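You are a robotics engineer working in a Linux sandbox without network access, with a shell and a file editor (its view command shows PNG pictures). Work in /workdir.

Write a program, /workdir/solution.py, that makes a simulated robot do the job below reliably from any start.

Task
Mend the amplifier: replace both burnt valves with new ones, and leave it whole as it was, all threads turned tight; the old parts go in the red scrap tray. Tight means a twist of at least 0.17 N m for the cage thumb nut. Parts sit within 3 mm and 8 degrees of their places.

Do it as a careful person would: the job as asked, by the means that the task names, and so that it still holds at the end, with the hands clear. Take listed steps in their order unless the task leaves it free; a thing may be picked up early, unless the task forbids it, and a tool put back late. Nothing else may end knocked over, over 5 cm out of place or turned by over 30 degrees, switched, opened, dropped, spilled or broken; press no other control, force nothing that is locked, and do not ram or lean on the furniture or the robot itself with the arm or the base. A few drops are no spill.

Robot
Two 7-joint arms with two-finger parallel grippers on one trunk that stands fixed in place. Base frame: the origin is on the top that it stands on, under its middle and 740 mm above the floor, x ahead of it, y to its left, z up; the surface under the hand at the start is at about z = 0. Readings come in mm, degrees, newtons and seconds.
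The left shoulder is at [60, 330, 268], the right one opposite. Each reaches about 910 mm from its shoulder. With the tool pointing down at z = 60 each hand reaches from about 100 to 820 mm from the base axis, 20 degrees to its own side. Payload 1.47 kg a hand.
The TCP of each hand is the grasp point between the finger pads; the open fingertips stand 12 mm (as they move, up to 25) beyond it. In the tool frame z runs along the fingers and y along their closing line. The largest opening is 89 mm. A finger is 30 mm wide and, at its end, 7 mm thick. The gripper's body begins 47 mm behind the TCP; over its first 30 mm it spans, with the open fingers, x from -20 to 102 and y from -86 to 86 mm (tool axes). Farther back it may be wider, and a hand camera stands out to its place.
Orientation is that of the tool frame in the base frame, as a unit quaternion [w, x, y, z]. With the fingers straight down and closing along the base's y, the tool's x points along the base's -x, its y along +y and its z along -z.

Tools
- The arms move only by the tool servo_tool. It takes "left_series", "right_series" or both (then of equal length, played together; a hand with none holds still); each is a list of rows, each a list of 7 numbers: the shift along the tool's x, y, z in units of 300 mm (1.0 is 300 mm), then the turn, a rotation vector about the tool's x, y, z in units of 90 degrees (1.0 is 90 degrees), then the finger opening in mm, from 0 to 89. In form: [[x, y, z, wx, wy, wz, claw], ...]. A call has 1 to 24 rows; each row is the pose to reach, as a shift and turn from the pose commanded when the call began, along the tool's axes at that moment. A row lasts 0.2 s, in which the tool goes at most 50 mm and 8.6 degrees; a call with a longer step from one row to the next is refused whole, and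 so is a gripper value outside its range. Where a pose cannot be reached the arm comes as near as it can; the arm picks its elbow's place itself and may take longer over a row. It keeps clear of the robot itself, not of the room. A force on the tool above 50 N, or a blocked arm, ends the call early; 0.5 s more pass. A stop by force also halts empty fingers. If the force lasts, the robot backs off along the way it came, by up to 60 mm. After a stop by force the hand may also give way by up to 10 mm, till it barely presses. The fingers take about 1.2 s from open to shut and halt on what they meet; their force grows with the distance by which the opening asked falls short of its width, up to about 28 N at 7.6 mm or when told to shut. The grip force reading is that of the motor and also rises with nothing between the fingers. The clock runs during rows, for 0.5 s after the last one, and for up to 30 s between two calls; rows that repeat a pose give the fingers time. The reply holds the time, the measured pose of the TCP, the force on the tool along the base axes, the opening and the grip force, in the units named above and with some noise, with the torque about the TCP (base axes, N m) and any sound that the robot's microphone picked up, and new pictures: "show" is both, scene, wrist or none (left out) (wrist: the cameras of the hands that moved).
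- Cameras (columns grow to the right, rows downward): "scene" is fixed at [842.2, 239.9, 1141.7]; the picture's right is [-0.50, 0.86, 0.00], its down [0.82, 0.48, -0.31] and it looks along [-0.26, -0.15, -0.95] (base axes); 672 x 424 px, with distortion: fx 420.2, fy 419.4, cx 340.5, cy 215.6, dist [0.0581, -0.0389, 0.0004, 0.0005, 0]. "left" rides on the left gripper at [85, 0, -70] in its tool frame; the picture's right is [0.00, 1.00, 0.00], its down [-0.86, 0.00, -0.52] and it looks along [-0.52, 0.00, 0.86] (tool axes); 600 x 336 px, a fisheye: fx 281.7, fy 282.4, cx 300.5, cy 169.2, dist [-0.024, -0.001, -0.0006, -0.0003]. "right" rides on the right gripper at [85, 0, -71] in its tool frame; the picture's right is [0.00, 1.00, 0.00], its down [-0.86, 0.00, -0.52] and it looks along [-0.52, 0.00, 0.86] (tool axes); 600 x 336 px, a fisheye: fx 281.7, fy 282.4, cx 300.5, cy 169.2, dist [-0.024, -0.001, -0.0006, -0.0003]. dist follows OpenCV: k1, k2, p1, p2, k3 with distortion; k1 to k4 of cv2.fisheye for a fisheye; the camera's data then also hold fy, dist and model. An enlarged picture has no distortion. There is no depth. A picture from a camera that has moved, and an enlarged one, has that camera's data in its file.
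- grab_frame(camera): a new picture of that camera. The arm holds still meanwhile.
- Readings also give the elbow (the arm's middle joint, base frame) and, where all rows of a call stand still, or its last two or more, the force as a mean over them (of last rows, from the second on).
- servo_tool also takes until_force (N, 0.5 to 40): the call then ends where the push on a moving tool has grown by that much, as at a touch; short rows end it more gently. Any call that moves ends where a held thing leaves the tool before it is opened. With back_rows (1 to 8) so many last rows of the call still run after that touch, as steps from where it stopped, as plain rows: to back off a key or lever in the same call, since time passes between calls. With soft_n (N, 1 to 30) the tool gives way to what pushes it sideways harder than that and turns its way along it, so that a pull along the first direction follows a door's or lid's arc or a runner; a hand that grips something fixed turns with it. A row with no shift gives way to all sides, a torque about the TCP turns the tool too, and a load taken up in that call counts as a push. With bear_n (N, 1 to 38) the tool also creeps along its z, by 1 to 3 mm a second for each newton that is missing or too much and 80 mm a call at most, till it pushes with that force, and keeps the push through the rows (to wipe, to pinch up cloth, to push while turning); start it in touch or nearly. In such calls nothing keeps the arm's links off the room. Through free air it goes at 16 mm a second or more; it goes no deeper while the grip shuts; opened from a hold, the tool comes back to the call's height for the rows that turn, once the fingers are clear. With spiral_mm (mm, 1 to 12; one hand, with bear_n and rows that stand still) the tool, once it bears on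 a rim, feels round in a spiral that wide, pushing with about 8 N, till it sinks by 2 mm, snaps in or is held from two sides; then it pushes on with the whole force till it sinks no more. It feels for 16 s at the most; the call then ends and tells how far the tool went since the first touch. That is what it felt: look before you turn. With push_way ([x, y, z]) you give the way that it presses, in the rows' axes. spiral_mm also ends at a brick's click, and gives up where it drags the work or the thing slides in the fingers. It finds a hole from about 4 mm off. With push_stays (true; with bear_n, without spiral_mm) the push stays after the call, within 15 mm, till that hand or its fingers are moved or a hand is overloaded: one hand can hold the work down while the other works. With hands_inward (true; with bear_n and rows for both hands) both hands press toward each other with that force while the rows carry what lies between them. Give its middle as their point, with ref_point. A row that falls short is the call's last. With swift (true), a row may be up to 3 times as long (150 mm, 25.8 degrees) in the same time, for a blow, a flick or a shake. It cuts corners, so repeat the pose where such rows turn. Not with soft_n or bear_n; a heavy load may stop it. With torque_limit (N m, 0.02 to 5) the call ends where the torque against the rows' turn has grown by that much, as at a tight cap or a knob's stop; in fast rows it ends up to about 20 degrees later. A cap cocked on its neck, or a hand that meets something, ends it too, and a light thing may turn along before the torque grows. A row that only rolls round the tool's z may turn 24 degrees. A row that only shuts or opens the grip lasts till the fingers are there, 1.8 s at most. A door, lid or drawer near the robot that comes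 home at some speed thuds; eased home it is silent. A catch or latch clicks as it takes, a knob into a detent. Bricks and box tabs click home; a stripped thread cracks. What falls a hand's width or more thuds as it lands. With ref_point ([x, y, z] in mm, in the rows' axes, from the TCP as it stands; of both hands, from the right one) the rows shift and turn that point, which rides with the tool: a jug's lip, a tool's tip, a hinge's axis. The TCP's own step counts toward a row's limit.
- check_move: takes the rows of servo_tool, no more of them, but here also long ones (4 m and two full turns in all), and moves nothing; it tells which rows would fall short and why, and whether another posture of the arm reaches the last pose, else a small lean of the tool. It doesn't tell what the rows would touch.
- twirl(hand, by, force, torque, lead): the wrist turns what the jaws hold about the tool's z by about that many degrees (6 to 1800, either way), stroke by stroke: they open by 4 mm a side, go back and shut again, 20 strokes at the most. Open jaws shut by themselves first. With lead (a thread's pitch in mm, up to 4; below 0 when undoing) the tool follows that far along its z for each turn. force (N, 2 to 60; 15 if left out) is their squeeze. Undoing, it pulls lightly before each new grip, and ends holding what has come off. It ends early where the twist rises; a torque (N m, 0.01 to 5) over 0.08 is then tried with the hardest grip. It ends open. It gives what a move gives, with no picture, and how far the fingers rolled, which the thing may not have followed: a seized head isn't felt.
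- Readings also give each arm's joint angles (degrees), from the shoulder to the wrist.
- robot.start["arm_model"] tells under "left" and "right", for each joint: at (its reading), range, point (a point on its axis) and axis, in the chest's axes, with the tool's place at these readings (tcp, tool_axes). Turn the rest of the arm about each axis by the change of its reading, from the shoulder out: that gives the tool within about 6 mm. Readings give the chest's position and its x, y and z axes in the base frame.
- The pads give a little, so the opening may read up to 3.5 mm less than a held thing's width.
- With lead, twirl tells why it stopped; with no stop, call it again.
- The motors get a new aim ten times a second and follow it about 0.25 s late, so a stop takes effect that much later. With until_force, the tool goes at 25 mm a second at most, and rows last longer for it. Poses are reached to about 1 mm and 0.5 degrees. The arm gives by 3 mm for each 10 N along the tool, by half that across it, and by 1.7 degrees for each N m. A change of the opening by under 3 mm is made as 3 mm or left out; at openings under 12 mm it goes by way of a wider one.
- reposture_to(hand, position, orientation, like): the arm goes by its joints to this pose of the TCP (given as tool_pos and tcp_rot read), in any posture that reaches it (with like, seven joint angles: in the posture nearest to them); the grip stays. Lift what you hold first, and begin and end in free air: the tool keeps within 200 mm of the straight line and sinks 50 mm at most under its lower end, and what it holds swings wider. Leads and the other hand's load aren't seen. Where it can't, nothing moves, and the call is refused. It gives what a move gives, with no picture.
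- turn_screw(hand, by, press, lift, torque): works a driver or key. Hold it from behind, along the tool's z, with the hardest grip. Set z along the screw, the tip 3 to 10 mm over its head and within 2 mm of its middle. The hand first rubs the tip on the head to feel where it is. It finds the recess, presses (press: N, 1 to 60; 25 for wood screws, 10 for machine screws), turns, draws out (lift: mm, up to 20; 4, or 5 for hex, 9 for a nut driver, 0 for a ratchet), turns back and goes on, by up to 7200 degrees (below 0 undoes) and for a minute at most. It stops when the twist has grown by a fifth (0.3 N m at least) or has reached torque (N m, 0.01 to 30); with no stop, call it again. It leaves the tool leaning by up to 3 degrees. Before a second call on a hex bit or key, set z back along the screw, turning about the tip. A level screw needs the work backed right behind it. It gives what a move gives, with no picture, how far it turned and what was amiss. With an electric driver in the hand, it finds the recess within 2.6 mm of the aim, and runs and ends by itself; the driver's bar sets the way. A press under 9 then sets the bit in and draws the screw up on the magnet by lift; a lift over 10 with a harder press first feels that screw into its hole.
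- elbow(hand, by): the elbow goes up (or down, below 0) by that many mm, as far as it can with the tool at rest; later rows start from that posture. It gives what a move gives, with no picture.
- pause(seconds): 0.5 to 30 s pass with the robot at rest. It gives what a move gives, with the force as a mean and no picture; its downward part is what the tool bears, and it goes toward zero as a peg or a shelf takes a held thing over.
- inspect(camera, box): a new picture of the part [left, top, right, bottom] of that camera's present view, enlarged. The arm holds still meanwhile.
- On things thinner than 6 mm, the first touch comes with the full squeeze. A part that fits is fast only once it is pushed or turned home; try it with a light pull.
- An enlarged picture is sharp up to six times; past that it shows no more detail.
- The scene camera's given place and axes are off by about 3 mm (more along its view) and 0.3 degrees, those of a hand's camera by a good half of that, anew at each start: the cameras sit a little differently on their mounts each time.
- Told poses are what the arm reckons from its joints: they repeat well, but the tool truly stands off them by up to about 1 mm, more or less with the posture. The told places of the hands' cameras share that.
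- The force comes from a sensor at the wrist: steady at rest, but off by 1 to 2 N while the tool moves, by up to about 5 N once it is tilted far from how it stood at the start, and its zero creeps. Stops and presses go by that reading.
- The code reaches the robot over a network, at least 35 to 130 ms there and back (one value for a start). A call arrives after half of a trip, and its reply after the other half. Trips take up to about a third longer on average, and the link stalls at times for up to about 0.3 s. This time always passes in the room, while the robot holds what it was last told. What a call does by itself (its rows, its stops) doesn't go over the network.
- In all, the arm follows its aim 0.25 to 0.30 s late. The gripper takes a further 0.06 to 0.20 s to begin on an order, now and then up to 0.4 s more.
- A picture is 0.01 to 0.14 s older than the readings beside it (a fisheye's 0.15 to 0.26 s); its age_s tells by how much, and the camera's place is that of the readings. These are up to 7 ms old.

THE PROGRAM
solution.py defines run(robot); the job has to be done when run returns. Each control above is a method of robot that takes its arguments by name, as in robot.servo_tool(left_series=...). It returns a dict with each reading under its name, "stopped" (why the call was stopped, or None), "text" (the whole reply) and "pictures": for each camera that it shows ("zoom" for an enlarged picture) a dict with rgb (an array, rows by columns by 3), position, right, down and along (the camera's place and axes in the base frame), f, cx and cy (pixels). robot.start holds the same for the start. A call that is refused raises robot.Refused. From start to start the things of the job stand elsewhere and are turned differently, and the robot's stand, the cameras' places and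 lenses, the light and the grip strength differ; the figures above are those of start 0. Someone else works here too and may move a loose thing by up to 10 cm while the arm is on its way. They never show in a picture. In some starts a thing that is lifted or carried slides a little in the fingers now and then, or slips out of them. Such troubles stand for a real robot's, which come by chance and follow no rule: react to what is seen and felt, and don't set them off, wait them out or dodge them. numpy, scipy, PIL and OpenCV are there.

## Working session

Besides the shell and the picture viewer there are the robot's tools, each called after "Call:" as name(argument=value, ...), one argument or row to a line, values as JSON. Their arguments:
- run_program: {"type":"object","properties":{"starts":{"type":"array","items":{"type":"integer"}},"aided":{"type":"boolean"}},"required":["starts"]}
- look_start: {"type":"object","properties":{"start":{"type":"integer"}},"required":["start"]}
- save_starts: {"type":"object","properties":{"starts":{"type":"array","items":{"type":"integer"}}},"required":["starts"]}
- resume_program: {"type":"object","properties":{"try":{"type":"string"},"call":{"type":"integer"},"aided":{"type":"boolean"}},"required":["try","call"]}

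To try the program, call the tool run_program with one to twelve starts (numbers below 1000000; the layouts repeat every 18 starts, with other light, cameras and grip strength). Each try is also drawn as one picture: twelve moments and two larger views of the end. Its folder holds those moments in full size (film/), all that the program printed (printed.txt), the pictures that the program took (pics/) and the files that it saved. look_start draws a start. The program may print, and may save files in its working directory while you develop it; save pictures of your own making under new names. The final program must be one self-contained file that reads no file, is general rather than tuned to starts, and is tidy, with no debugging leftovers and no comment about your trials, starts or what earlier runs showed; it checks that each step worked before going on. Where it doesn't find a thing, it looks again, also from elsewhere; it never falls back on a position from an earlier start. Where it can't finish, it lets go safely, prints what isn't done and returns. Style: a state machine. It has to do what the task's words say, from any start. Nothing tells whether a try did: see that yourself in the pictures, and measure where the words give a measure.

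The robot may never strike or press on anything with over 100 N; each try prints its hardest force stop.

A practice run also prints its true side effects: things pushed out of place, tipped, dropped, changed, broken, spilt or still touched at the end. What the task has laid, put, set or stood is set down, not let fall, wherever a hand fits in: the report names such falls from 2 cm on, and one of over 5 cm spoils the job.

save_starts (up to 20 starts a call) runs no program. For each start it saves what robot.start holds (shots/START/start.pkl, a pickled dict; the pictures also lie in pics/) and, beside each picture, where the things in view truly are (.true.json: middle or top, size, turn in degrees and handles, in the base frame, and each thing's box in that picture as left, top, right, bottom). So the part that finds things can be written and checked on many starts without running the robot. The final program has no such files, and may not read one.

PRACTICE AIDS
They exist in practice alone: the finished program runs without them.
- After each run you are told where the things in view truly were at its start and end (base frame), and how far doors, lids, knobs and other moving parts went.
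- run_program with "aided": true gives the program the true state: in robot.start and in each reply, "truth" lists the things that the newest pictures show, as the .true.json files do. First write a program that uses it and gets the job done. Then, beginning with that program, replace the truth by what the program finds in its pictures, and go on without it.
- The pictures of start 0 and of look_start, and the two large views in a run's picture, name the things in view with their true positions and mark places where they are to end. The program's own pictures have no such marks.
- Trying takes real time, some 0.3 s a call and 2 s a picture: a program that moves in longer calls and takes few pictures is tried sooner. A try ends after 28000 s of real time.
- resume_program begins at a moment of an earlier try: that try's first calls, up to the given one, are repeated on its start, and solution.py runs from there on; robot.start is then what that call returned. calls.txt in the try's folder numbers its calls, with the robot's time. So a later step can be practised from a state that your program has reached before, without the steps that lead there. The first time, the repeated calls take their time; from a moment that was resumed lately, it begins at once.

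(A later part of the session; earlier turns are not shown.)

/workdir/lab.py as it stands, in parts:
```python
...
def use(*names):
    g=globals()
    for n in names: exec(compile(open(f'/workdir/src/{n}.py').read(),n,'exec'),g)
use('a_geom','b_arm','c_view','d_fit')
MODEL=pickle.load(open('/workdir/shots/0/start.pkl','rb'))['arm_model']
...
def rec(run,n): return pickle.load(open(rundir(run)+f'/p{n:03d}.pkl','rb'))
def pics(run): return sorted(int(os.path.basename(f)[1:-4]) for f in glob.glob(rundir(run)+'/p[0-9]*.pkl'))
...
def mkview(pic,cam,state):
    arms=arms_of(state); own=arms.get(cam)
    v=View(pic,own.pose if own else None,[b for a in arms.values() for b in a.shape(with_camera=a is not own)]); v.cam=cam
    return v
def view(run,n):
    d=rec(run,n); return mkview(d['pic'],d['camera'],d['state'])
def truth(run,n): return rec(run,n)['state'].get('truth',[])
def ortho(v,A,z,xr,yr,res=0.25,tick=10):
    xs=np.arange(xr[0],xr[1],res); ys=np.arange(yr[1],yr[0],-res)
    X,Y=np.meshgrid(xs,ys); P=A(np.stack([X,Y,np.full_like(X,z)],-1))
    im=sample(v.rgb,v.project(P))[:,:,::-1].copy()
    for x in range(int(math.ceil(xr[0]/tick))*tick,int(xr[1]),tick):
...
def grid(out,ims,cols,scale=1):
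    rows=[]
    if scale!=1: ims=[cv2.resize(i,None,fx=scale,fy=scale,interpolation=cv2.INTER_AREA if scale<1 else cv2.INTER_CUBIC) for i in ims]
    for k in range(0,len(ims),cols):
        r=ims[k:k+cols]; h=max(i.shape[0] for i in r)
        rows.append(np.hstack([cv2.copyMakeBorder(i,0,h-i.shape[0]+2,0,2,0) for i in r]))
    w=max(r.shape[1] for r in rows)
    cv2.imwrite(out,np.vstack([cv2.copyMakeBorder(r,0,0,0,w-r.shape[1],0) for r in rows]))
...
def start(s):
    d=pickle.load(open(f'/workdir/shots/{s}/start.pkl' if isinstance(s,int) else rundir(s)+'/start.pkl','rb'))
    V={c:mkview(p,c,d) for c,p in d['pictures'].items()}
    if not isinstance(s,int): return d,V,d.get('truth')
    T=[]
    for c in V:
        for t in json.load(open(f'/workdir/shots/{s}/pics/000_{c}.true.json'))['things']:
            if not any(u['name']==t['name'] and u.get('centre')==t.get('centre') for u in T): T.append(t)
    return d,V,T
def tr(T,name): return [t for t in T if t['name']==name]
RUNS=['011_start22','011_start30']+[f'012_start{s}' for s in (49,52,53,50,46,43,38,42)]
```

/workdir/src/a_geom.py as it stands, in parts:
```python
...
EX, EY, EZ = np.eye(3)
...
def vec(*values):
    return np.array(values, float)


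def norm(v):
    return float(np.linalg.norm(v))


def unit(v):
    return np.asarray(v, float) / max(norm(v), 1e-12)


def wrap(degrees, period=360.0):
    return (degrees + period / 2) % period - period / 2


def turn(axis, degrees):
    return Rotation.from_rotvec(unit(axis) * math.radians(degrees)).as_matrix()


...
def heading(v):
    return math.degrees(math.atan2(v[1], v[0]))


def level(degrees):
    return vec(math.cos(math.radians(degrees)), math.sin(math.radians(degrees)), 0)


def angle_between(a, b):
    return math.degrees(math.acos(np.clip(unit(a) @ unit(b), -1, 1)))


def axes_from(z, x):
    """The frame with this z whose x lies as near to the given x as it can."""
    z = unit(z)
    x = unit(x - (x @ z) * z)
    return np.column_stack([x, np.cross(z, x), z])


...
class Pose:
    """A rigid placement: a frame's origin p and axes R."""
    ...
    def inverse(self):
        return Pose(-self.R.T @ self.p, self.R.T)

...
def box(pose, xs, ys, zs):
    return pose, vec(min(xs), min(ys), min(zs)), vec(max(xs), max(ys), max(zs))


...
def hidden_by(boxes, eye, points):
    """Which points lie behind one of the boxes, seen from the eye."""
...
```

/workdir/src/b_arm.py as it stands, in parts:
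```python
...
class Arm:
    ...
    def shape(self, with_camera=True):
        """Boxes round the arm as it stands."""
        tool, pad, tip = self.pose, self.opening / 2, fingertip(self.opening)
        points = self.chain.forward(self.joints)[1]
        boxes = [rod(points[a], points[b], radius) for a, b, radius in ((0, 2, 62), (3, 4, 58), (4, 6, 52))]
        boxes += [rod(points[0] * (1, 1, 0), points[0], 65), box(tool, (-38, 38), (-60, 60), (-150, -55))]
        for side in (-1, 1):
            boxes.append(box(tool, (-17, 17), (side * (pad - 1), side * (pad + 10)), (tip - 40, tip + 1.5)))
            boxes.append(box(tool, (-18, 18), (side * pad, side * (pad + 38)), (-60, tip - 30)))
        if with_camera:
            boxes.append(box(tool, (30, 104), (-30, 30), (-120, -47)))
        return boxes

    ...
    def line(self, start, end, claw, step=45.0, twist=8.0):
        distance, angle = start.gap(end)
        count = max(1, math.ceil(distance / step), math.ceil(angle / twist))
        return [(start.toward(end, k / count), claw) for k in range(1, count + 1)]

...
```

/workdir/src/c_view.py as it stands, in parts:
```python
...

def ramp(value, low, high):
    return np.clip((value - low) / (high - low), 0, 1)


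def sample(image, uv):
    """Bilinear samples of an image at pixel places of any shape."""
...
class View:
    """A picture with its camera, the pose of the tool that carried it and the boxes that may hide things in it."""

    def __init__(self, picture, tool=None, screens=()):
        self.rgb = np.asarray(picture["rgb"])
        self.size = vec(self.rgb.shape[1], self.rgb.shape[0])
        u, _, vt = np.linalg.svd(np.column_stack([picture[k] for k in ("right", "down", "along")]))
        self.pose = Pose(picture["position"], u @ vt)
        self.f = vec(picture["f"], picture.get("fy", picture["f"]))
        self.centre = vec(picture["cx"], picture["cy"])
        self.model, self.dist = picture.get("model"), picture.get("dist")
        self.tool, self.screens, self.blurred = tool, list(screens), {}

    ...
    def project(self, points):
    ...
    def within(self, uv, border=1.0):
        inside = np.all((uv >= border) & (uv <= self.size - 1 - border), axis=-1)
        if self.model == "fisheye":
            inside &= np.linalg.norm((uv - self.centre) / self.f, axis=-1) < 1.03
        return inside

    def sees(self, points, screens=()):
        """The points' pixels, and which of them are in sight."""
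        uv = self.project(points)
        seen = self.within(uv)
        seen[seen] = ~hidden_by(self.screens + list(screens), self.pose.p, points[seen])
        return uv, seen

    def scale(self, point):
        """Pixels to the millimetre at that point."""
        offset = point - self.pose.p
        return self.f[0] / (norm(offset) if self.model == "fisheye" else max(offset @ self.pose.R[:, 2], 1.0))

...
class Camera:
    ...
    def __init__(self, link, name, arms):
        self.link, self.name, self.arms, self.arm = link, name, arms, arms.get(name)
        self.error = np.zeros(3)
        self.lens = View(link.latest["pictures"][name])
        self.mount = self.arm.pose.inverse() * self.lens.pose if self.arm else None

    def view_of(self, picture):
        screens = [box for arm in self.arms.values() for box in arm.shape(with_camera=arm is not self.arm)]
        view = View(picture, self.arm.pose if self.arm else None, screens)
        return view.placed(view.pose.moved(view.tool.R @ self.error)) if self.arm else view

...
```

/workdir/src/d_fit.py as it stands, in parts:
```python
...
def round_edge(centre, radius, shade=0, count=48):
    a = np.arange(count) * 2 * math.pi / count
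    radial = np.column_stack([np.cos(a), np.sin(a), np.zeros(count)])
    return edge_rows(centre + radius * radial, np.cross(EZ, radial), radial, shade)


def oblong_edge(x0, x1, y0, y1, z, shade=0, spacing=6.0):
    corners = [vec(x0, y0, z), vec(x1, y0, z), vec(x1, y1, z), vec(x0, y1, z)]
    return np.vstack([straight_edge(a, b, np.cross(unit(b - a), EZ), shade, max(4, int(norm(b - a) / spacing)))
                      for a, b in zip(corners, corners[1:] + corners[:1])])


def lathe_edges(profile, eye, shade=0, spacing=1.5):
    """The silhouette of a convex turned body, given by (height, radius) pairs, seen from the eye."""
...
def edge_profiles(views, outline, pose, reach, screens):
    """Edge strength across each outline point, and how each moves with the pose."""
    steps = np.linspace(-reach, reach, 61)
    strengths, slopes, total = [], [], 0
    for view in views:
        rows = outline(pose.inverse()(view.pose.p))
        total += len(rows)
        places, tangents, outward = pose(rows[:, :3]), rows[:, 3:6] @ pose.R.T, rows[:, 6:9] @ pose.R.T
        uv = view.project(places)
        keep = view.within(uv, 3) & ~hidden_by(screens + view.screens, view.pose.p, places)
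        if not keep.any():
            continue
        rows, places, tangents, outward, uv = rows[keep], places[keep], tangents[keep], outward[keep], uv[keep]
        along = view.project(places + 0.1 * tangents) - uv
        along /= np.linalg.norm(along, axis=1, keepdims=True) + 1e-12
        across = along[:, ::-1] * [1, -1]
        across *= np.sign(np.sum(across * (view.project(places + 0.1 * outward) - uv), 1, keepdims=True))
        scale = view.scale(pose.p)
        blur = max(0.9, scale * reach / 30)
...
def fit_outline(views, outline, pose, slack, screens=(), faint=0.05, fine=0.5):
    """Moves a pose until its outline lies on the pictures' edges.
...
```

View /workdir/v/a.png

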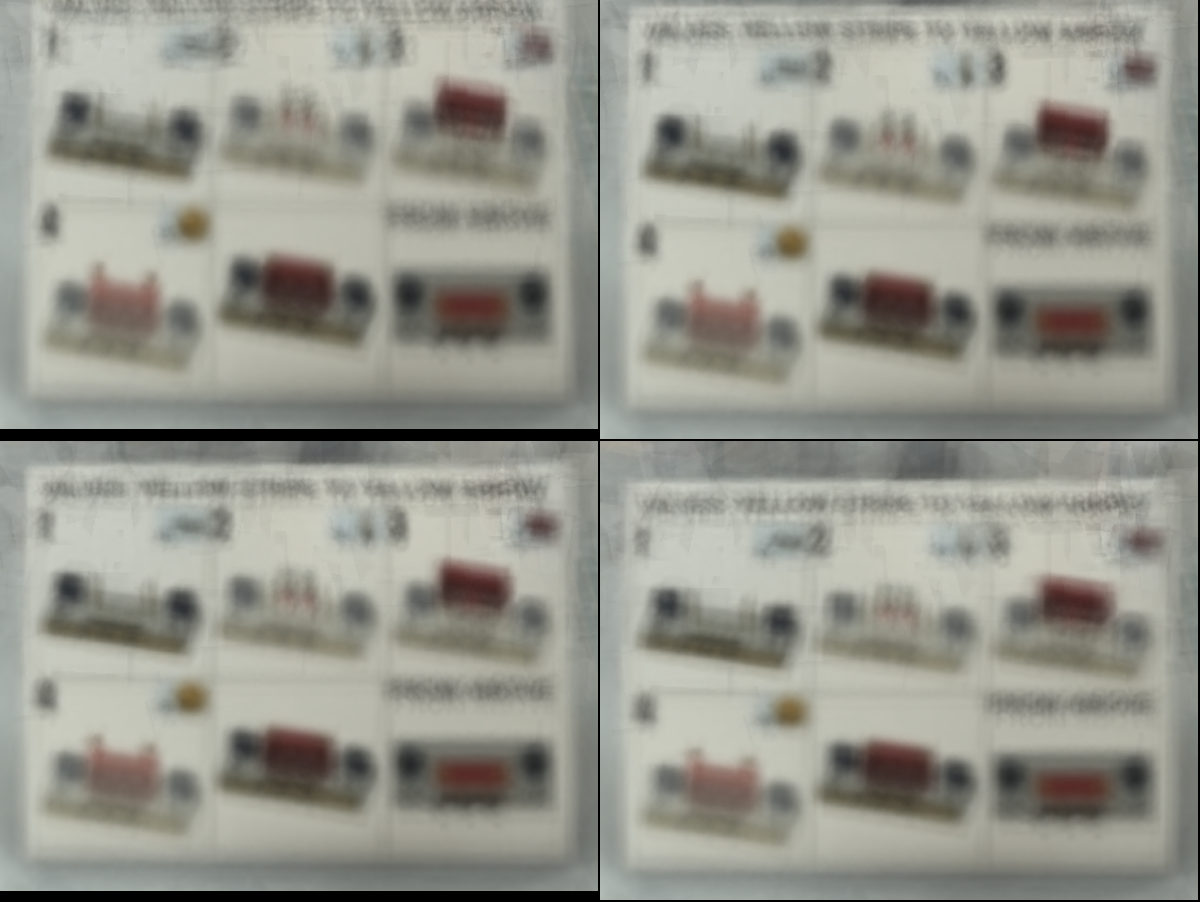

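```bash
cd /workdir; python3 - <<'E'
s=open('/workdir/src/b_arm.py').read()
s=s.replace("((0, 2, 62), (3, 4, 58), (4, 6, 52))","((0, 2, 68), (3, 4, 85), (4, 6, 56))")
open('/workdir/src/b_arm.py','w').write(s)
s=open('/workdir/src/c_view.py').read()
s=s.replace('''    def __init__(self, picture, tool=None, screens=()):
        self.rgb = np.asarray(picture["rgb"])
''','''    def __init__(self, picture, tool=None, screens=(), grey=None):
        self.rgb, self.grey = np.asarray(picture["rgb"]), grey
''')
s=s.replace('''    def scale(self, point):''','''    def mask(self, boxes=()):
        """1 at the pixels that neither these boxes nor the robot cover."""
        clear = np.ones(self.rgb.shape[:2], np.uint8)
        for pose, low, high in self.screens + list(boxes):
            points = pose(low + (high - low) * BOX_LATTICE)
            uv = self.project(points[(points - self.pose.p) @ self.pose.R[:, 2] > 10])
            if len(uv) > 2:
                cv2.fillConvexPoly(clear, cv2.convexHull(np.clip(uv, -9000, 9000).astype(np.int32)), 0)
        return clear

    def colours(self, grain, point):
        """The picture in units of the table's grey, blurred over that many millimetres at the point."""
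        return cv2.GaussianBlur((self.rgb / self.grey).astype(np.float32), (0, 0), max(0.6, grain * self.scale(point)))

    def table_grey(self):
        xs, ys = np.meshgrid(np.arange(350, 780, 8.0), np.arange(-500, 500, 8.0))
        uv, seen = self.sees(np.stack([xs, ys, 0 * xs], -1))
        colours = sample(self.rgb, uv[seen]).astype(float) + 1
        return np.median(colours[colours.max(1) < 1.3 * colours.min(1)], 0)

    def scale(self, point):''')
s=s.replace('''def ramp(value''','''BOX_LATTICE = np.stack(np.meshgrid(*[np.linspace(0, 1, 4)] * 3), -1).reshape(-1, 3)


def ramp(value''')
s=s.replace('''        self.error = np.zeros(3)
        self.lens = View(link.latest["pictures"][name])
        self.mount = self.arm.pose.inverse() * self.lens.pose if self.arm else None
''','''        self.error, self.grey = np.zeros(3), None
        self.lens = self.view_of(link.latest["pictures"][name])
        self.grey = self.lens.grey = self.lens.table_grey()
        self.mount = self.arm.pose.inverse() * self.lens.pose if self.arm else None
''')
s=s.replace("else None, screens)\n        return view.placed","else None, screens, self.grey)\n        return view.placed")
open('/workdir/src/c_view.py','w').write(s)
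s=open('/workdir/src/d_fit.py').read()
s=s.replace('''        uv = view.project(places)
        keep = view.within(uv, 3) & ~hidden_by(screens + view.screens, view.pose.p, places)
''','''        uv, keep = view.sees(places + 4 * unit(view.pose.p - pose.p), screens)
        uv = view.project(places)
''').replace("uv, keep = view.sees(places + 4 * unit(view.pose.p - pose.p), screens)\n        uv = view.project(places)","uv, keep = view.project(places), view.sees(places + 4 * unit(view.pose.p - pose.p), screens)[1]")
open('/workdir/src/d_fit.py','w').write(s)
s=open('/workdir/lab.py').read()
s=s.replace("def view(run,n):\n    d=rec(run,n); return mkview(d['pic'],d['camera'],d['state'])","""GREY={}
def view(run,n):
    d=rec(run,n); v=mkview(d['pic'],d['camera'],d['state'])
    if run not in GREY:
        try: GREY[run]={c:w.grey for c,w in start(run)[1].items()}
        except Exception: GREY[run]={c:np.full(3,130.) for c in ('scene','left','right')}
    v.grey=GREY[run][d['camera']]; return v""")
s=s.replace("    if not isinstance(s,int): return d,V","    for v in V.values(): v.grey=v.table_grey()\n    if not isinstance(s,int): return d,V")
open('/workdir/lab.py','w').write(s)
E
cat > src/e_plan.py <<'E'
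# ---------------------------------------------------------------- finding things by their colours
# A pattern is a list of (points, tint, weight): where on a thing that tint shows, or, with a weight below 0, does not.

def tint_of(colours, tint):
    """How well colours, in units of the table's grey, match a tint: 0 to 1."""
    r, g, b = np.moveaxis(colours + 0.03, -1, 0)
    light, warm, cool = (r + g + b) / 3, r / g, b / g
    if tint == "red":
        return ramp(warm, 1.3, 1.55) * ramp(cool, 0.7, 0.85)
    if tint == "wood":
        return ramp(-cool, -0.93, -0.85) * ramp(-warm, -1.45, -1.3) * ramp(light, 0.6, 0.9)
    if tint == "yellow":
        return ramp(-cool, -0.85, -0.6) * ramp(warm, 0.95, 1.08) * ramp(-warm, -1.7, -1.45)
    if tint == "dark":
        return ramp(-light, -0.8, -0.45) * ramp(-warm, -1.5, -1.3) * ramp(warm, 0.6, 0.75)
    if tint == "black":
        return ramp(-light, -0.7, -0.35) * ramp(-warm, -1.3, -1.15) * ramp(warm, 0.75, 0.88) * ramp(cool, 0.72, 0.88)
    neutral = ramp(-np.hypot(warm - 1, cool - 1), -0.16, -0.09)
    return neutral * ramp(light, 0.5, 0.65) * (ramp(-light, -1.6, -1.35) if tint == "table" else 1)


def spots(xs, ys, z):
    return [(x, y, z) for x in xs for y in ys]


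def both(*values):
    return [*values, *(-v for v in values)]


class Plan:
    """Pictures laid out on level planes over a part of the table."""

    def __init__(self, views, centre, half, step, hidden=()):
        self.step, self.centre, self.layers = step, vec(centre[0], centre[1], 0), {}
        self.half = np.ceil(np.broadcast_to(half, 2) / step).astype(int)
        self.pictures = [(view, view.colours(0.4 * step, self.centre), view.mask(hidden)) for view in views]

    def cells(self, z, rim=0):
        xs, ys = (np.arange(-n - rim, n + rim + 1) * self.step for n in self.half)
        return self.centre + np.stack([*np.meshgrid(xs, ys, indexing="ij"), np.full((len(xs), len(ys)), z)], -1)

    def tints(self, z, tint, rim=0):
        """For each picture: the tint's match at each cell, and whether the cell is in sight."""
        if (z, rim) not in self.layers:
            cells = self.cells(z, rim)
            places = [view.project(cells) for view, _, _ in self.pictures]
            self.layers[z, rim] = [(sample(colours, uv), view.within(uv) & (sample(mask, uv) > 0))
                                   for (view, colours, mask), uv in zip(self.pictures, places)]
        return (np.array([tint_of(colours, tint) for colours, _ in self.layers[z, rim]]),
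                np.array([seen for _, seen in self.layers[z, rim]]))

    def locate(self, pattern, yaws, count=1, apart=40.0):
        """The best places for a pattern: (merit from -1 to 1, pose) pairs."""
        probes = [(point, tint, weight / len(points)) for points, tint, weight in pattern for point in points]
        rim = math.ceil(max(math.hypot(x, y) for (x, y, _), _, _ in probes) / self.step)
        evidence = {}
        for z, tint in {(z, tint) for (_, _, z), tint, _ in probes}:
            match, seen = self.tints(z, tint, rim)
            evidence[z, tint] = (((2 * match - 1) * seen).sum(0) / np.maximum(seen.sum(0), 1)).astype(np.float32)
        nx, ny = 2 * self.half + 1
        merits = np.zeros((len(yaws), nx, ny), np.float32)
        for merit, yaw in zip(merits, yaws):
            R = turn(EZ, yaw)
            for point, tint, weight in probes:
                i, j = rim + np.rint(R[:2] @ point / self.step).astype(int)
                merit += np.float32(weight) * evidence[point[2], tint][i:i + nx, j:j + ny]
        merits /= sum(abs(weight) for _, _, weight in pattern)
        best, cells, found = merits.max(0), self.cells(0.0), []
        for _ in range(count):
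            i, j = np.unravel_index(best.argmax(), best.shape)
            found.append((float(best[i, j]), Pose(cells[i, j], turn(EZ, yaws[merits[:, i, j].argmax()]))))
            best[np.linalg.norm(cells - cells[i, j], axis=-1) < apart] = -1
        return found


E
cat > src/f_things.py <<'E'
# ---------------------------------------------------------------- the things of the job
# The amplifier's frame lies on the table under the middle of the cage, x along it, the arrows toward -y.

DECK, SOCKET_TOP, STUD_TOP, TRANSFORMER_TOP = 50.0, 54.0, 153.0, 110.0
CAGE_HEIGHT, NUT_HEIGHT, BLOCK_HEIGHT, TRAY_FLOOR = 92.5, 12.0, 23.0, 3.0
POST_X, SOCKET_X, HOLE_X = 68.0, 26.0, 37.0
CAGE_TOP = DECK + CAGE_HEIGHT


def cage_pattern(top):
    return [(spots(both(0, 16, 32, 48), (-17, 0, 17), top) + spots(both(79), both(21), top), "red", 3),
            (spots(both(100, 115), (-15, 0, 15), top) + spots(both(0, 35, 70), both(42), top), "red", -2)]


def on_leaflet(*places):
    return [(across, -96 + 136 * z / 265, z) for across, z in places]


AMPLIFIER_PATTERN = [(spots(both(116, 139, 162), (15, 33), TRANSFORMER_TOP), "dark", 2),
                     (spots(both(0, 20, 40, 60, 70), (-62, -52), DECK), "pale", -1),
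                     (spots(both(26), [-36], DECK), "yellow", 0.3),
                     (spots(both(100, 115), (-65, -50, -35), DECK), "pale", 0.5),
                     (spots(both(139), (-28, 76), TRANSFORMER_TOP) + spots(both(186), (15, 33), TRANSFORMER_TOP)
                      + spots(both(0, 40), (45, 65), DECK), "dark", -1)]
TRAY_PATTERN = [(spots(both(0, 30, 64), both(0, 45, 89), 15), "red", 1),
                (spots(both(88), both(0, 40, 80), 15) + spots(both(0, 28, 56), both(113), 15), "red", -1)]
BLOCK_PATTERN = [(spots(both(0, 18, 50, 69), both(29), BLOCK_HEIGHT) + spots(both(0, 66), [0], BLOCK_HEIGHT), "wood", 1),
                 (spots(both(0, 30, 60), both(45), BLOCK_HEIGHT) + spots(both(85), both(0, 22), BLOCK_HEIGHT),
                  "wood", -1)]
LEAFLET_PATTERN = [(on_leaflet((-42, 80), (43, 72), (85, 72), (181, 72), (-20, 50), (15, 50), (131, 44),
                               (-182, 190), (-90, 180)), "dark", 1),
                   (on_leaflet((-12, 80), (10, 80), (122, 62), (144, 62), (134, 198)), "red", 1),
                   (on_leaflet(*((x, z) for x in (-138, -40, 0, 40, 100, 165) for z in (16, 110)), (63, 72), (-65, 72)),
                    "pale", 1)]


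def amplifier_boxes(pose):
    boxes = [box(pose, both(180), (-75, 75), (0, DECK)), box(pose, both(70), (-89, -75), (12, 38))]
    for side in (-1, 1):
        boxes += [box(pose, (side * 109, side * 169), (9, 39), (DECK, TRANSFORMER_TOP)),
                  box(pose, (side * 113, side * 165), (-14, 62), (DECK, 104)),
                  box(pose, (side * 132, side * 158), (-61, -35), (DECK, 100)),
                  box(pose, (side * POST_X - 5, side * POST_X + 5), both(5), (DECK, STUD_TOP))]
    return boxes


def cage_box(pose):
    """The cage's frame lies in the middle of its lower rim."""
    return box(pose, both(84), both(26), (0, CAGE_HEIGHT))


def tray_boxes(pose):
    return [box(pose, both(75), both(100), (0, TRAY_FLOOR))] + [
        wall for side in (-1, 1) for wall in (box(pose, (side * 71, side * 75), both(100), (0, 30)),
                                              box(pose, both(75), (side * 96, side * 100), (0, 30)))]


def block_box(pose):
    return box(pose, both(75), both(35), (0, BLOCK_HEIGHT))


def leaflet_boxes(pose):
    board = pose * Pose((0, -96, 0), turn(EX, -27.2))
    return [box(board, both(215), (-8, 60), (0, 305)), box(pose, both(215), (-100, 100), (0, 10))]


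def amplifier_outline(caged):
    rows = [oblong_edge(-180, 180, -75, 75, DECK, 0, 12), oblong_edge(-75, 75, -68, -47, DECK, 1),
            oblong_edge(109, 169, 9, 39, TRANSFORMER_TOP), oblong_edge(-169, -109, 9, 39, TRANSFORMER_TOP)]
    if caged:
        rows.append(oblong_edge(-84, 84, -26, 26, CAGE_TOP))
    else:
        rows += [round_edge(vec(x, 0, SOCKET_TOP), 15, 0, 20) for x in both(SOCKET_X)]
    return lambda eye: np.vstack(rows)


def block_outline(eye):
    return np.vstack([oblong_edge(-75, 75, -35, 35, BLOCK_HEIGHT, -1, 4)]
                     + [round_edge(vec(x, 0, BLOCK_HEIGHT), 10.5, 1, 16) for x in both(HOLE_X)])


def tray_outline(eye):
    return oblong_edge(-75, 75, -100, 100, 30, 0, 10)


E
cat > t1.py <<'E'
from lab import *
use('e_plan','f_things')
starts=[int(a) for a in sys.argv[1:]] or range(36)
for s in starts:
    d,V,T=start(s); t0=time.time()
    views=list(V.values())
    P=Plan(views,(520,0),(300,560),6.0)
    def err(found,t,key='centre',period=360):
        m,p=found[0]
        e=f"{m:.2f}/{found[1][0]:.2f}"
        if t: e+=f" d={norm(p.p[:2]-t[0][key][:2]):3.0f} a={wrap(p.yaw-t[0]['yaw'],period):3.0f}"
        else: e+=f" {p.p[:2].round()} {p.yaw:.0f}"
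        return e
    a=P.locate(AMPLIFIER_PATTERN+cage_pattern(CAGE_TOP),np.arange(0,360,4),2,80)
    t=P.locate(TRAY_PATTERN,np.arange(0,180,5),2,120)
    b=P.locate(BLOCK_PATTERN,np.arange(0,180,5),2,100)
    l=Plan(views,(300,0),(200,400),6.0).locate(LEAFLET_PATTERN,np.arange(40,140,3),2,60)
    print(s,'amp',err(a,tr(T,'valve cage')),'| tray',err(t,tr(T,'red scrap tray'),'top',180),'| blk',err(b,tr(T,'valve block'),period=180),'| leaf',err(l,tr(T,'amplifier leaflet')),f'{time.time()-t0:.1f}s')
E
python3 t1.py
```

```text
Traceback (most recent call last):
  File "/workdir/t1.py", line 7, in <module>
    P=Plan(views,(520,0),(300,560),6.0)
      ^^^^
NameError: name 'Plan' is not defined
```

```bash
cd /workdir; sed -i "s/^use('a_geom','b_arm','c_view','d_fit')/use(*[os.path.basename(f)[:-3] for f in sorted(glob.glob('\/workdir\/src\/[a-z]_*.py'))])/" lab.py; sed -i "/^use('e_plan'/d" t1.py; cat > mk.sh <<'E'
#!/bin/bash
# mk.sh name... : solution.py = library + named parts
cd /workdir/src; cat [a-z]_*.py $(for n in "$@"; do echo $n.py; done) > ../solution.py; python3 -m py_compile ../solution.py
E
python3 t1.py
```

```text
0 amp 0.50/0.44 d=  7 a=  0 | tray 0.78/0.40 d= 11 a= -3 | blk 0.84/0.32 [ 622. -132.] 95 | leaf 0.42/0.24 d=  4 a= -2 0.5s
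1 amp 0.60/0.40 d=  1 a=  2 | tray 0.87/0.36 d=  6 a=  5 | blk 0.80/0.22 [ 616. -192.] 85 | leaf 0.50/0.33 d=  7 a= -1 0.4s
2 amp 0.67/0.23 d=  3 a= -2 | tray 0.92/0.45 d=  8 a= -1 | blk 0.92/0.45 [ 574. -276.] 80 | leaf 0.83/0.21 d=  4 a= -2 0.4s
3 amp 0.61/0.39 d=  3 a=  0 | tray 0.89/0.44 d=  5 a= -4 | blk 0.85/0.24 [ 610. -240.] 85 | leaf 0.72/0.30 d=  6 a= -1 0.4s
4 amp 0.65/0.30 d=  3 a= -1 | tray 0.89/0.44 d=  4 a= -1 | blk 0.64/0.27 [ 622. -282.] 85 | leaf 0.63/0.28 d=  7 a= -1 0.4s
5 amp 0.71/0.35 d=  4 a=  3 | tray 0.85/0.39 d=  4 a=  6 | blk 0.76/0.32 d=  2 a= -0 | leaf 0.86/0.24 d=  4 a= -1 0.4s
6 amp 0.56/0.45 d=  6 a= -2 | tray 0.79/0.44 d=  5 a= -1 | blk 0.60/0.28 d=  7 a= -2 | leaf 0.55/0.17 d=  5 a= -2 0.4s
7 amp 0.54/0.23 d=  9 a= -3 | tray 0.96/0.42 d=  4 a= -2 | blk 0.79/0.18 [ 616. -216.] 125 | leaf 0.51/0.14 d=  6 a= -1 0.4s
8 amp 0.71/0.25 d=  2 a= -1 | tray 0.96/0.43 d=  6 a= -0 | blk 0.89/0.30 d=  4 a=  0 | leaf 0.88/0.23 d=  5 a= -3 0.4s
9 amp 0.64/0.35 d=  5 a=  2 | tray 0.76/0.36 d=  2 a=  3 | blk 0.84/0.39 d=  6 a=  2 | leaf 0.80/0.09 d=  5 a= -2 0.4s
10 amp 0.66/0.30 d=  7 a=  0 | tray 0.85/0.41 d=  2 a=  3 | blk 0.81/0.33 [ 598. -246.] 80 | leaf 0.81/0.31 d=  3 a= -2 0.4s
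11 amp 0.73/0.25 d=  4 a=  0 | tray 0.91/0.41 d=  3 a= -4 | blk 0.76/0.28 [ 544. -228.] 80 | leaf 0.68/0.30 d=  6 a= -2 0.5s
12 amp 0.60/0.41 d=  4 a=  2 | tray 0.90/0.37 d=  4 a=  0 | blk 0.89/0.35 d=  3 a=  2 | leaf 0.50/0.19 d=  6 a=  1 0.4s
13 amp 0.63/0.23 d=  2 a=  0 | tray 0.82/0.46 d=  3 a=  0 | blk 0.77/0.25 d=  6 a=  0 | leaf 0.65/0.31 d=  4 a= -1 0.5s
14 amp 0.73/0.28 d=  7 a=  2 | tray 0.81/0.50 d=  7 a=  2 | blk 0.92/0.35 [ 622. -312.] 90 | leaf 0.46/0.26 d=  6 a= -1 0.4s
15 amp 0.64/0.28 d=  8 a= -1 | tray 0.92/0.52 d=  4 a=  0 | blk 0.81/0.33 [ 592. -270.] 95 | leaf 0.66/0.26 d=  5 a=  0 0.4s
16 amp 0.61/0.26 d=  5 a= -1 | tray 0.96/0.44 d=  5 a=  2 | blk 0.87/0.25 [ 574. -234.] 90 | leaf 0.71/0.15 d=  7 a= -1 0.4s
17 amp 0.63/0.38 d=  8 a=  0 | tray 0.61/0.46 d=  4 a= -3 | blk 0.88/0.24 [ 634. -132.] 90 | leaf 0.73/0.21 d=  6 a=  1 0.4s
18 amp 0.54/0.48 d=  7 a=  4 | tray 0.72/0.38 d=  9 a= -3 | blk 0.92/0.24 d=  2 a=  0 | leaf 0.45/0.11 d=  6 a= -2 0.4s
19 amp 0.67/0.36 d=  2 a=  2 | tray 0.88/0.42 d=  1 a=  0 | blk 0.89/0.26 [ 616. -192.] 85 | leaf 0.73/0.45 d=  7 a= -1 0.4s
20 amp 0.68/0.25 d=  7 a= -2 | tray 0.85/0.38 d=  1 a= -1 | blk 0.87/0.38 d=  3 a=  0 | leaf 0.80/0.24 d=  4 a= -2 0.4s
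21 amp 0.74/0.23 d=  6 a=  0 | tray 0.85/0.42 d=  1 a=  1 | blk 0.77/0.32 [ 610. -246.] 85 | leaf 0.67/0.32 d=  7 a= -1 0.4s
22 amp 0.68/0.44 d=  3 a= -1 | tray 0.93/0.45 d=  4 a= -1 | blk 0.80/0.31 [ 622. -288.] 85 | leaf 0.54/0.36 d=  5 a= -1 0.4s
23 amp 0.71/0.42 d=  3 a= -1 | tray 0.90/0.43 d=  4 a=  1 | blk 0.85/0.33 d=  6 a= -0 | leaf 0.84/0.17 d=  4 a= -1 0.4s
24 amp 0.67/0.33 d=  4 a=  2 | tray 0.95/0.47 d=  4 a= -1 | blk 0.66/0.33 [ 598. -258.] 90 | leaf 0.73/0.19 d=  7 a=  1 0.4s
25 amp 0.65/0.27 d=  5 a=  1 | tray 1.00/0.39 d=  4 a= -2 | blk 0.88/0.27 [ 616. -216.] 125 | leaf 0.78/0.18 d=  4 a= -1 0.4s
26 amp 0.69/0.27 d=  4 a=  3 | tray 0.96/0.46 d=  6 a= -0 | blk 0.72/0.20 [ 544. -258.] 95 | leaf 0.75/0.21 d=  1 a=  0 0.5s
27 amp 0.42/0.22 d=  7 a=  2 | tray 0.76/0.41 d=  7 a=  3 | blk 0.60/0.27 [ 640. -222.] 105 | leaf 0.25/0.17 d=  1 a=  1 0.4s
28 amp 0.75/0.29 d=  7 a=  0 | tray 0.88/0.41 d=  2 a=  3 | blk 0.93/0.32 [ 592. -246.] 80 | leaf 0.75/0.20 d=  3 a= -2 0.4s
29 amp 0.68/0.24 d=  4 a=  0 | tray 0.94/0.46 d=  3 a=  1 | blk 0.80/0.28 d=  2 a=  1 | leaf 0.71/0.33 d=  4 a=  1 0.4s
30 amp 0.57/0.36 d=  4 a=  2 | tray 0.78/0.37 d=  4 a=  0 | blk 0.87/0.30 [ 616. -186.] 90 | leaf 0.82/0.19 d=  4 a= -2 0.4s
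31 amp 0.61/0.24 d=  6 a=  0 | tray 0.83/0.46 d=  3 a=  0 | blk 0.79/0.44 d=  6 a=  0 | leaf 0.87/0.30 d=  4 a= -1 0.4s
32 amp 0.67/0.24 d=  1 a=  2 | tray 0.79/0.42 d=  7 a=  2 | blk 0.86/0.23 [ 628. -312.] 90 | leaf 0.64/0.20 d=  2 a= -1 0.4s
33 amp 0.64/0.23 d=  3 a=  3 | tray 0.90/0.44 d=  4 a=  0 | blk 0.77/0.23 [ 592. -270.] 100 | leaf 0.92/0.15 d=  4 a=  0 0.5s
34 amp 0.53/0.19 d=  2 a= -1 | tray 0.85/0.45 d= 11 a=  2 | blk 0.88/0.21 [ 580. -234.] 90 | leaf 0.73/0.15 d=  7 a= -1 0.5s
35 amp 0.44/0.42 d=386 a=-172 | tray 0.59/0.38 d= 40 a= 87 | blk 0.74/0.25 [ 628. -138.] 85 | leaf 0.46/0.40 d=  2 a=  1 0.5s
```

```bash
cd /workdir; python3 - <<'E'
from lab import *
ims=[]
for s in (35,27):
    d,V,T=start(s)
    for c,v in V.items():
        print(s,c,v.grey)
        C=v.colours(0,vec(500,0,0))
        t=np.stack([tint_of(C,'dark'),tint_of(C,'wood'),tint_of(C,'red')],-1)*v.mask()[...,None]
        ims+= [v.rgb[:,:,::-1],(t*255).astype(np.uint8)]
grid('v/a.png',ims,4,0.58)
E
```

```text
35 scene [146. 147. 141.]
35 right [106. 107. 101.]
35 left [106.  105.5 101. ]
27 scene [129. 131. 118.]
27 right [122. 127. 116.]
27 left [120. 122. 106.]
```

View /workdir/v/a.png

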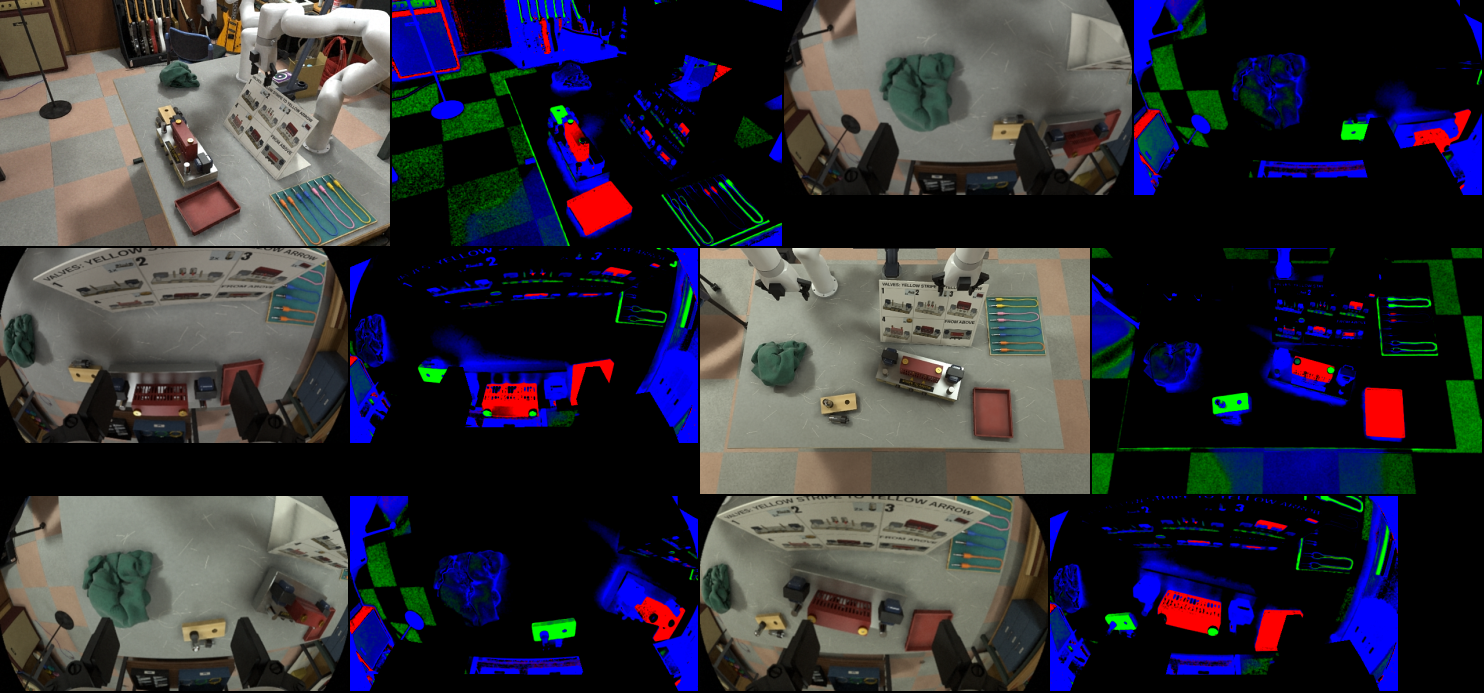

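```bash
cd /workdir; cat > t2.py <<'E'
from lab import *
def billboard(v,pose,res=0.2):
    a=pose.R[:,2]; side=unit(np.cross(a,v.pose.p-pose.p))
    S,W=np.meshgrid(np.arange(-52,52,res),np.arange(-24,24,res))
    return sample(v.rgb,v.project(pose.p+S[...,None]*a+W[...,None]*side))
def outline(eye):
    return np.vstack([lathe_edges([(-30,16),(-10,16)],eye,1),lathe_edges([(-9,14.5),(29,14.5)],eye,0)[:50]])
ims=[]
for run in RUNS:
    ns=pics(run); views=[view(run,n) for n in ns[1:] if rec(run,n)['camera']=='right']
    for t in tr(start(run)[2],'new valve'):
        if t['tilt']<80: continue
        c=np.array(t['centre']); vs=[v for v in views if norm(v.project(c)-v.centre)<25]
        if len(vs)<2: continue
        fits=[fit_outline(vs,outline,Pose(c,axes_from(level(t['yaw']+sg*90)-0.035*EZ,EZ)),[3,3,3,3,3,0]) for sg in (1,-1)]
        f=max(fits,key=lambda f:f.support)
        print(run,t['yaw'],round(heading(f.pose.R[:,2]),1),[round(g.support,2) for g in fits],(f.pose.p-c).round(1),round(angle_between(f.pose.R[:,2],EZ),1))
        ims+=[billboard(v,f.pose) for v in vs]
m=np.mean([i/np.median(i) for i in ims],0)*150
def tick(m):
    m=np.clip(m,0,255).astype(np.uint8)[:,:,::-1].copy(); m=cv2.resize(m,None,fx=2,fy=2,interpolation=cv2.INTER_CUBIC)
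    for s in range(-50,51,2): cv2.line(m,((s+52)*10,0),((s+52)*10,12 if s%10 else 25),(0,255,0),1)
    for s in range(-24,25,2): cv2.line(m,(0,(s+24)*10),(12 if s%10 else 25,(s+24)*10),(0,255,0),1)
    return m
grid('v/a.png',[tick(m),tick(ims[0]*1.3)],1)
E
python3 t2.py
```

```text
numpy/_core/fromnumeric.py:3860: RuntimeWarning: Mean of empty slice.
  return _methods._mean(a, axis=axis, dtype=dtype,
numpy/_core/_methods.py:144: RuntimeWarning: invalid value encountered in scalar divide
  ret = ret.dtype.type(ret / rcount)
/workdir/t2.py:21: RuntimeWarning: invalid value encountered in cast
  m=np.clip(m,0,255).astype(np.uint8)[:,:,::-1].copy(); m=cv2.resize(m,None,fx=2,fy=2,interpolation=cv2.INTER_CUBIC)
Traceback (most recent call last):
  File "/workdir/t2.py", line 25, in <module>
    grid('v/a.png',[tick(m),tick(ims[0]*1.3)],1)
                    ~~~~^^^
  File "/workdir/t2.py", line 21, in tick
    m=np.clip(m,0,255).astype(np.uint8)[:,:,::-1].copy(); m=cv2.resize(m,None,fx=2,fy=2,interpolation=cv2.INTER_CUBIC)
      ~~~~~~~~~~~~~~~~~~~~~~~~~~~~~~~~~^^^^^^^^^^
IndexError: invalid index to scalar variable.
```

View /workdir/v/a.png

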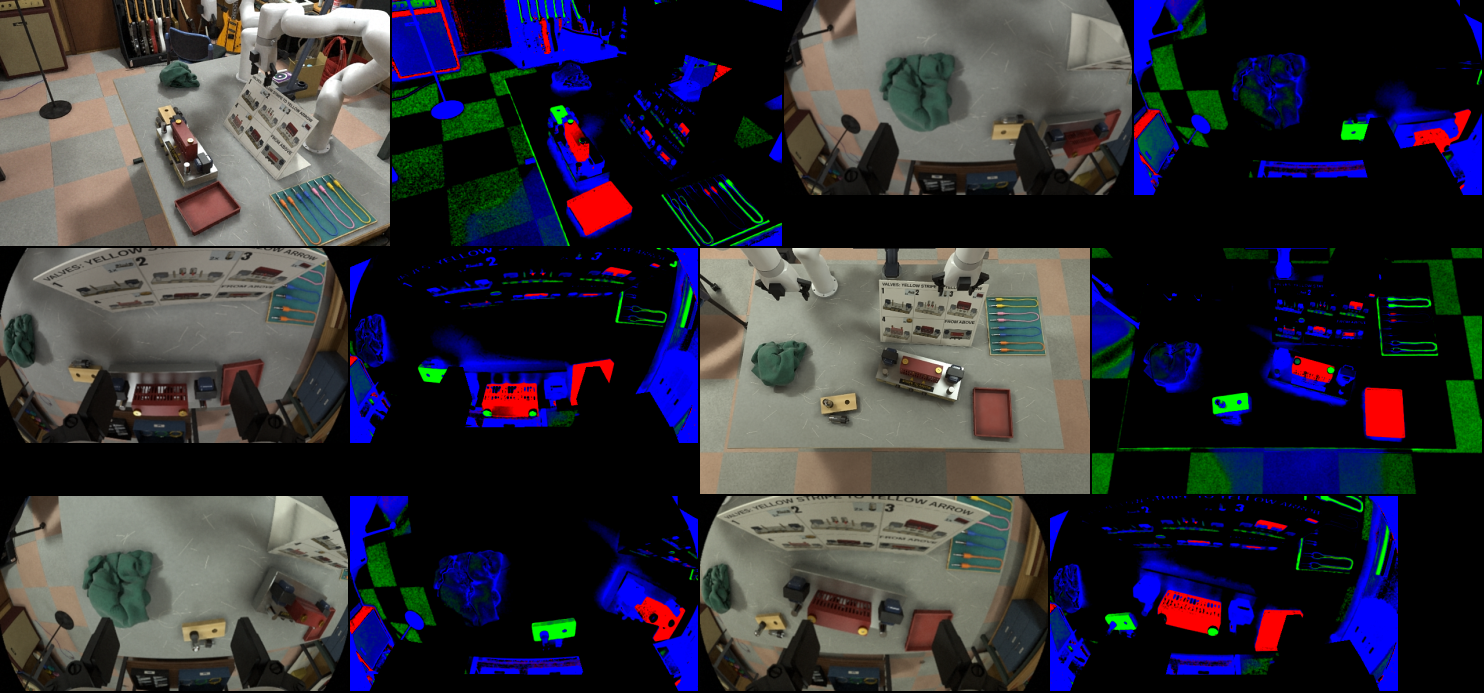

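```bash
cd /workdir; sed -i 's/norm(v.project(c)-v.centre)<25/norm(v.project(c)-v.size\/2)<40/' t2.py; python3 t2.py; python3 -c "
from lab import *
p=rec('011_start22',4)['pic']; print({k:v for k,v in p.items() if k!='rgb'})"
```

```text
011_start30 -99.0 172.6 [0.44, 0.66] [ 2.3  0.2 -3.5] 92.6
011_start30 91.0 179.0 [0.7, 0.45] [ 2.9  0.4 -2.5] 94.5
012_start52 178.0 92.8 [0.43, 0.57] [-1.2 -2.9  2.7] 93.1
012_start53 -7.0 -88.6 [0.39, 0.53] [-1.7  1.4 -0.6] 91.2
012_start50 -1.0 -84.1 [0.33, 0.47] [-0.4  1.6  0. ] 91.5
012_start50 -92.0 -173.7 [0.45, 0.58] [ 2.2  2.3 -3.1] 95.9
{'position': array([ 710.7, -195.6,  242.5]), 'right': array([ 9.406e-01, -3.394e-01,  8.000e-04]), 'down': array([-0.2903, -0.8031,  0.5203]), 'along': array([-0.1759, -0.4896, -0.854 ]), 'f': 650.8, 'cx': 299.8, 'cy': 491.0, 'age_s': 0.168}
```

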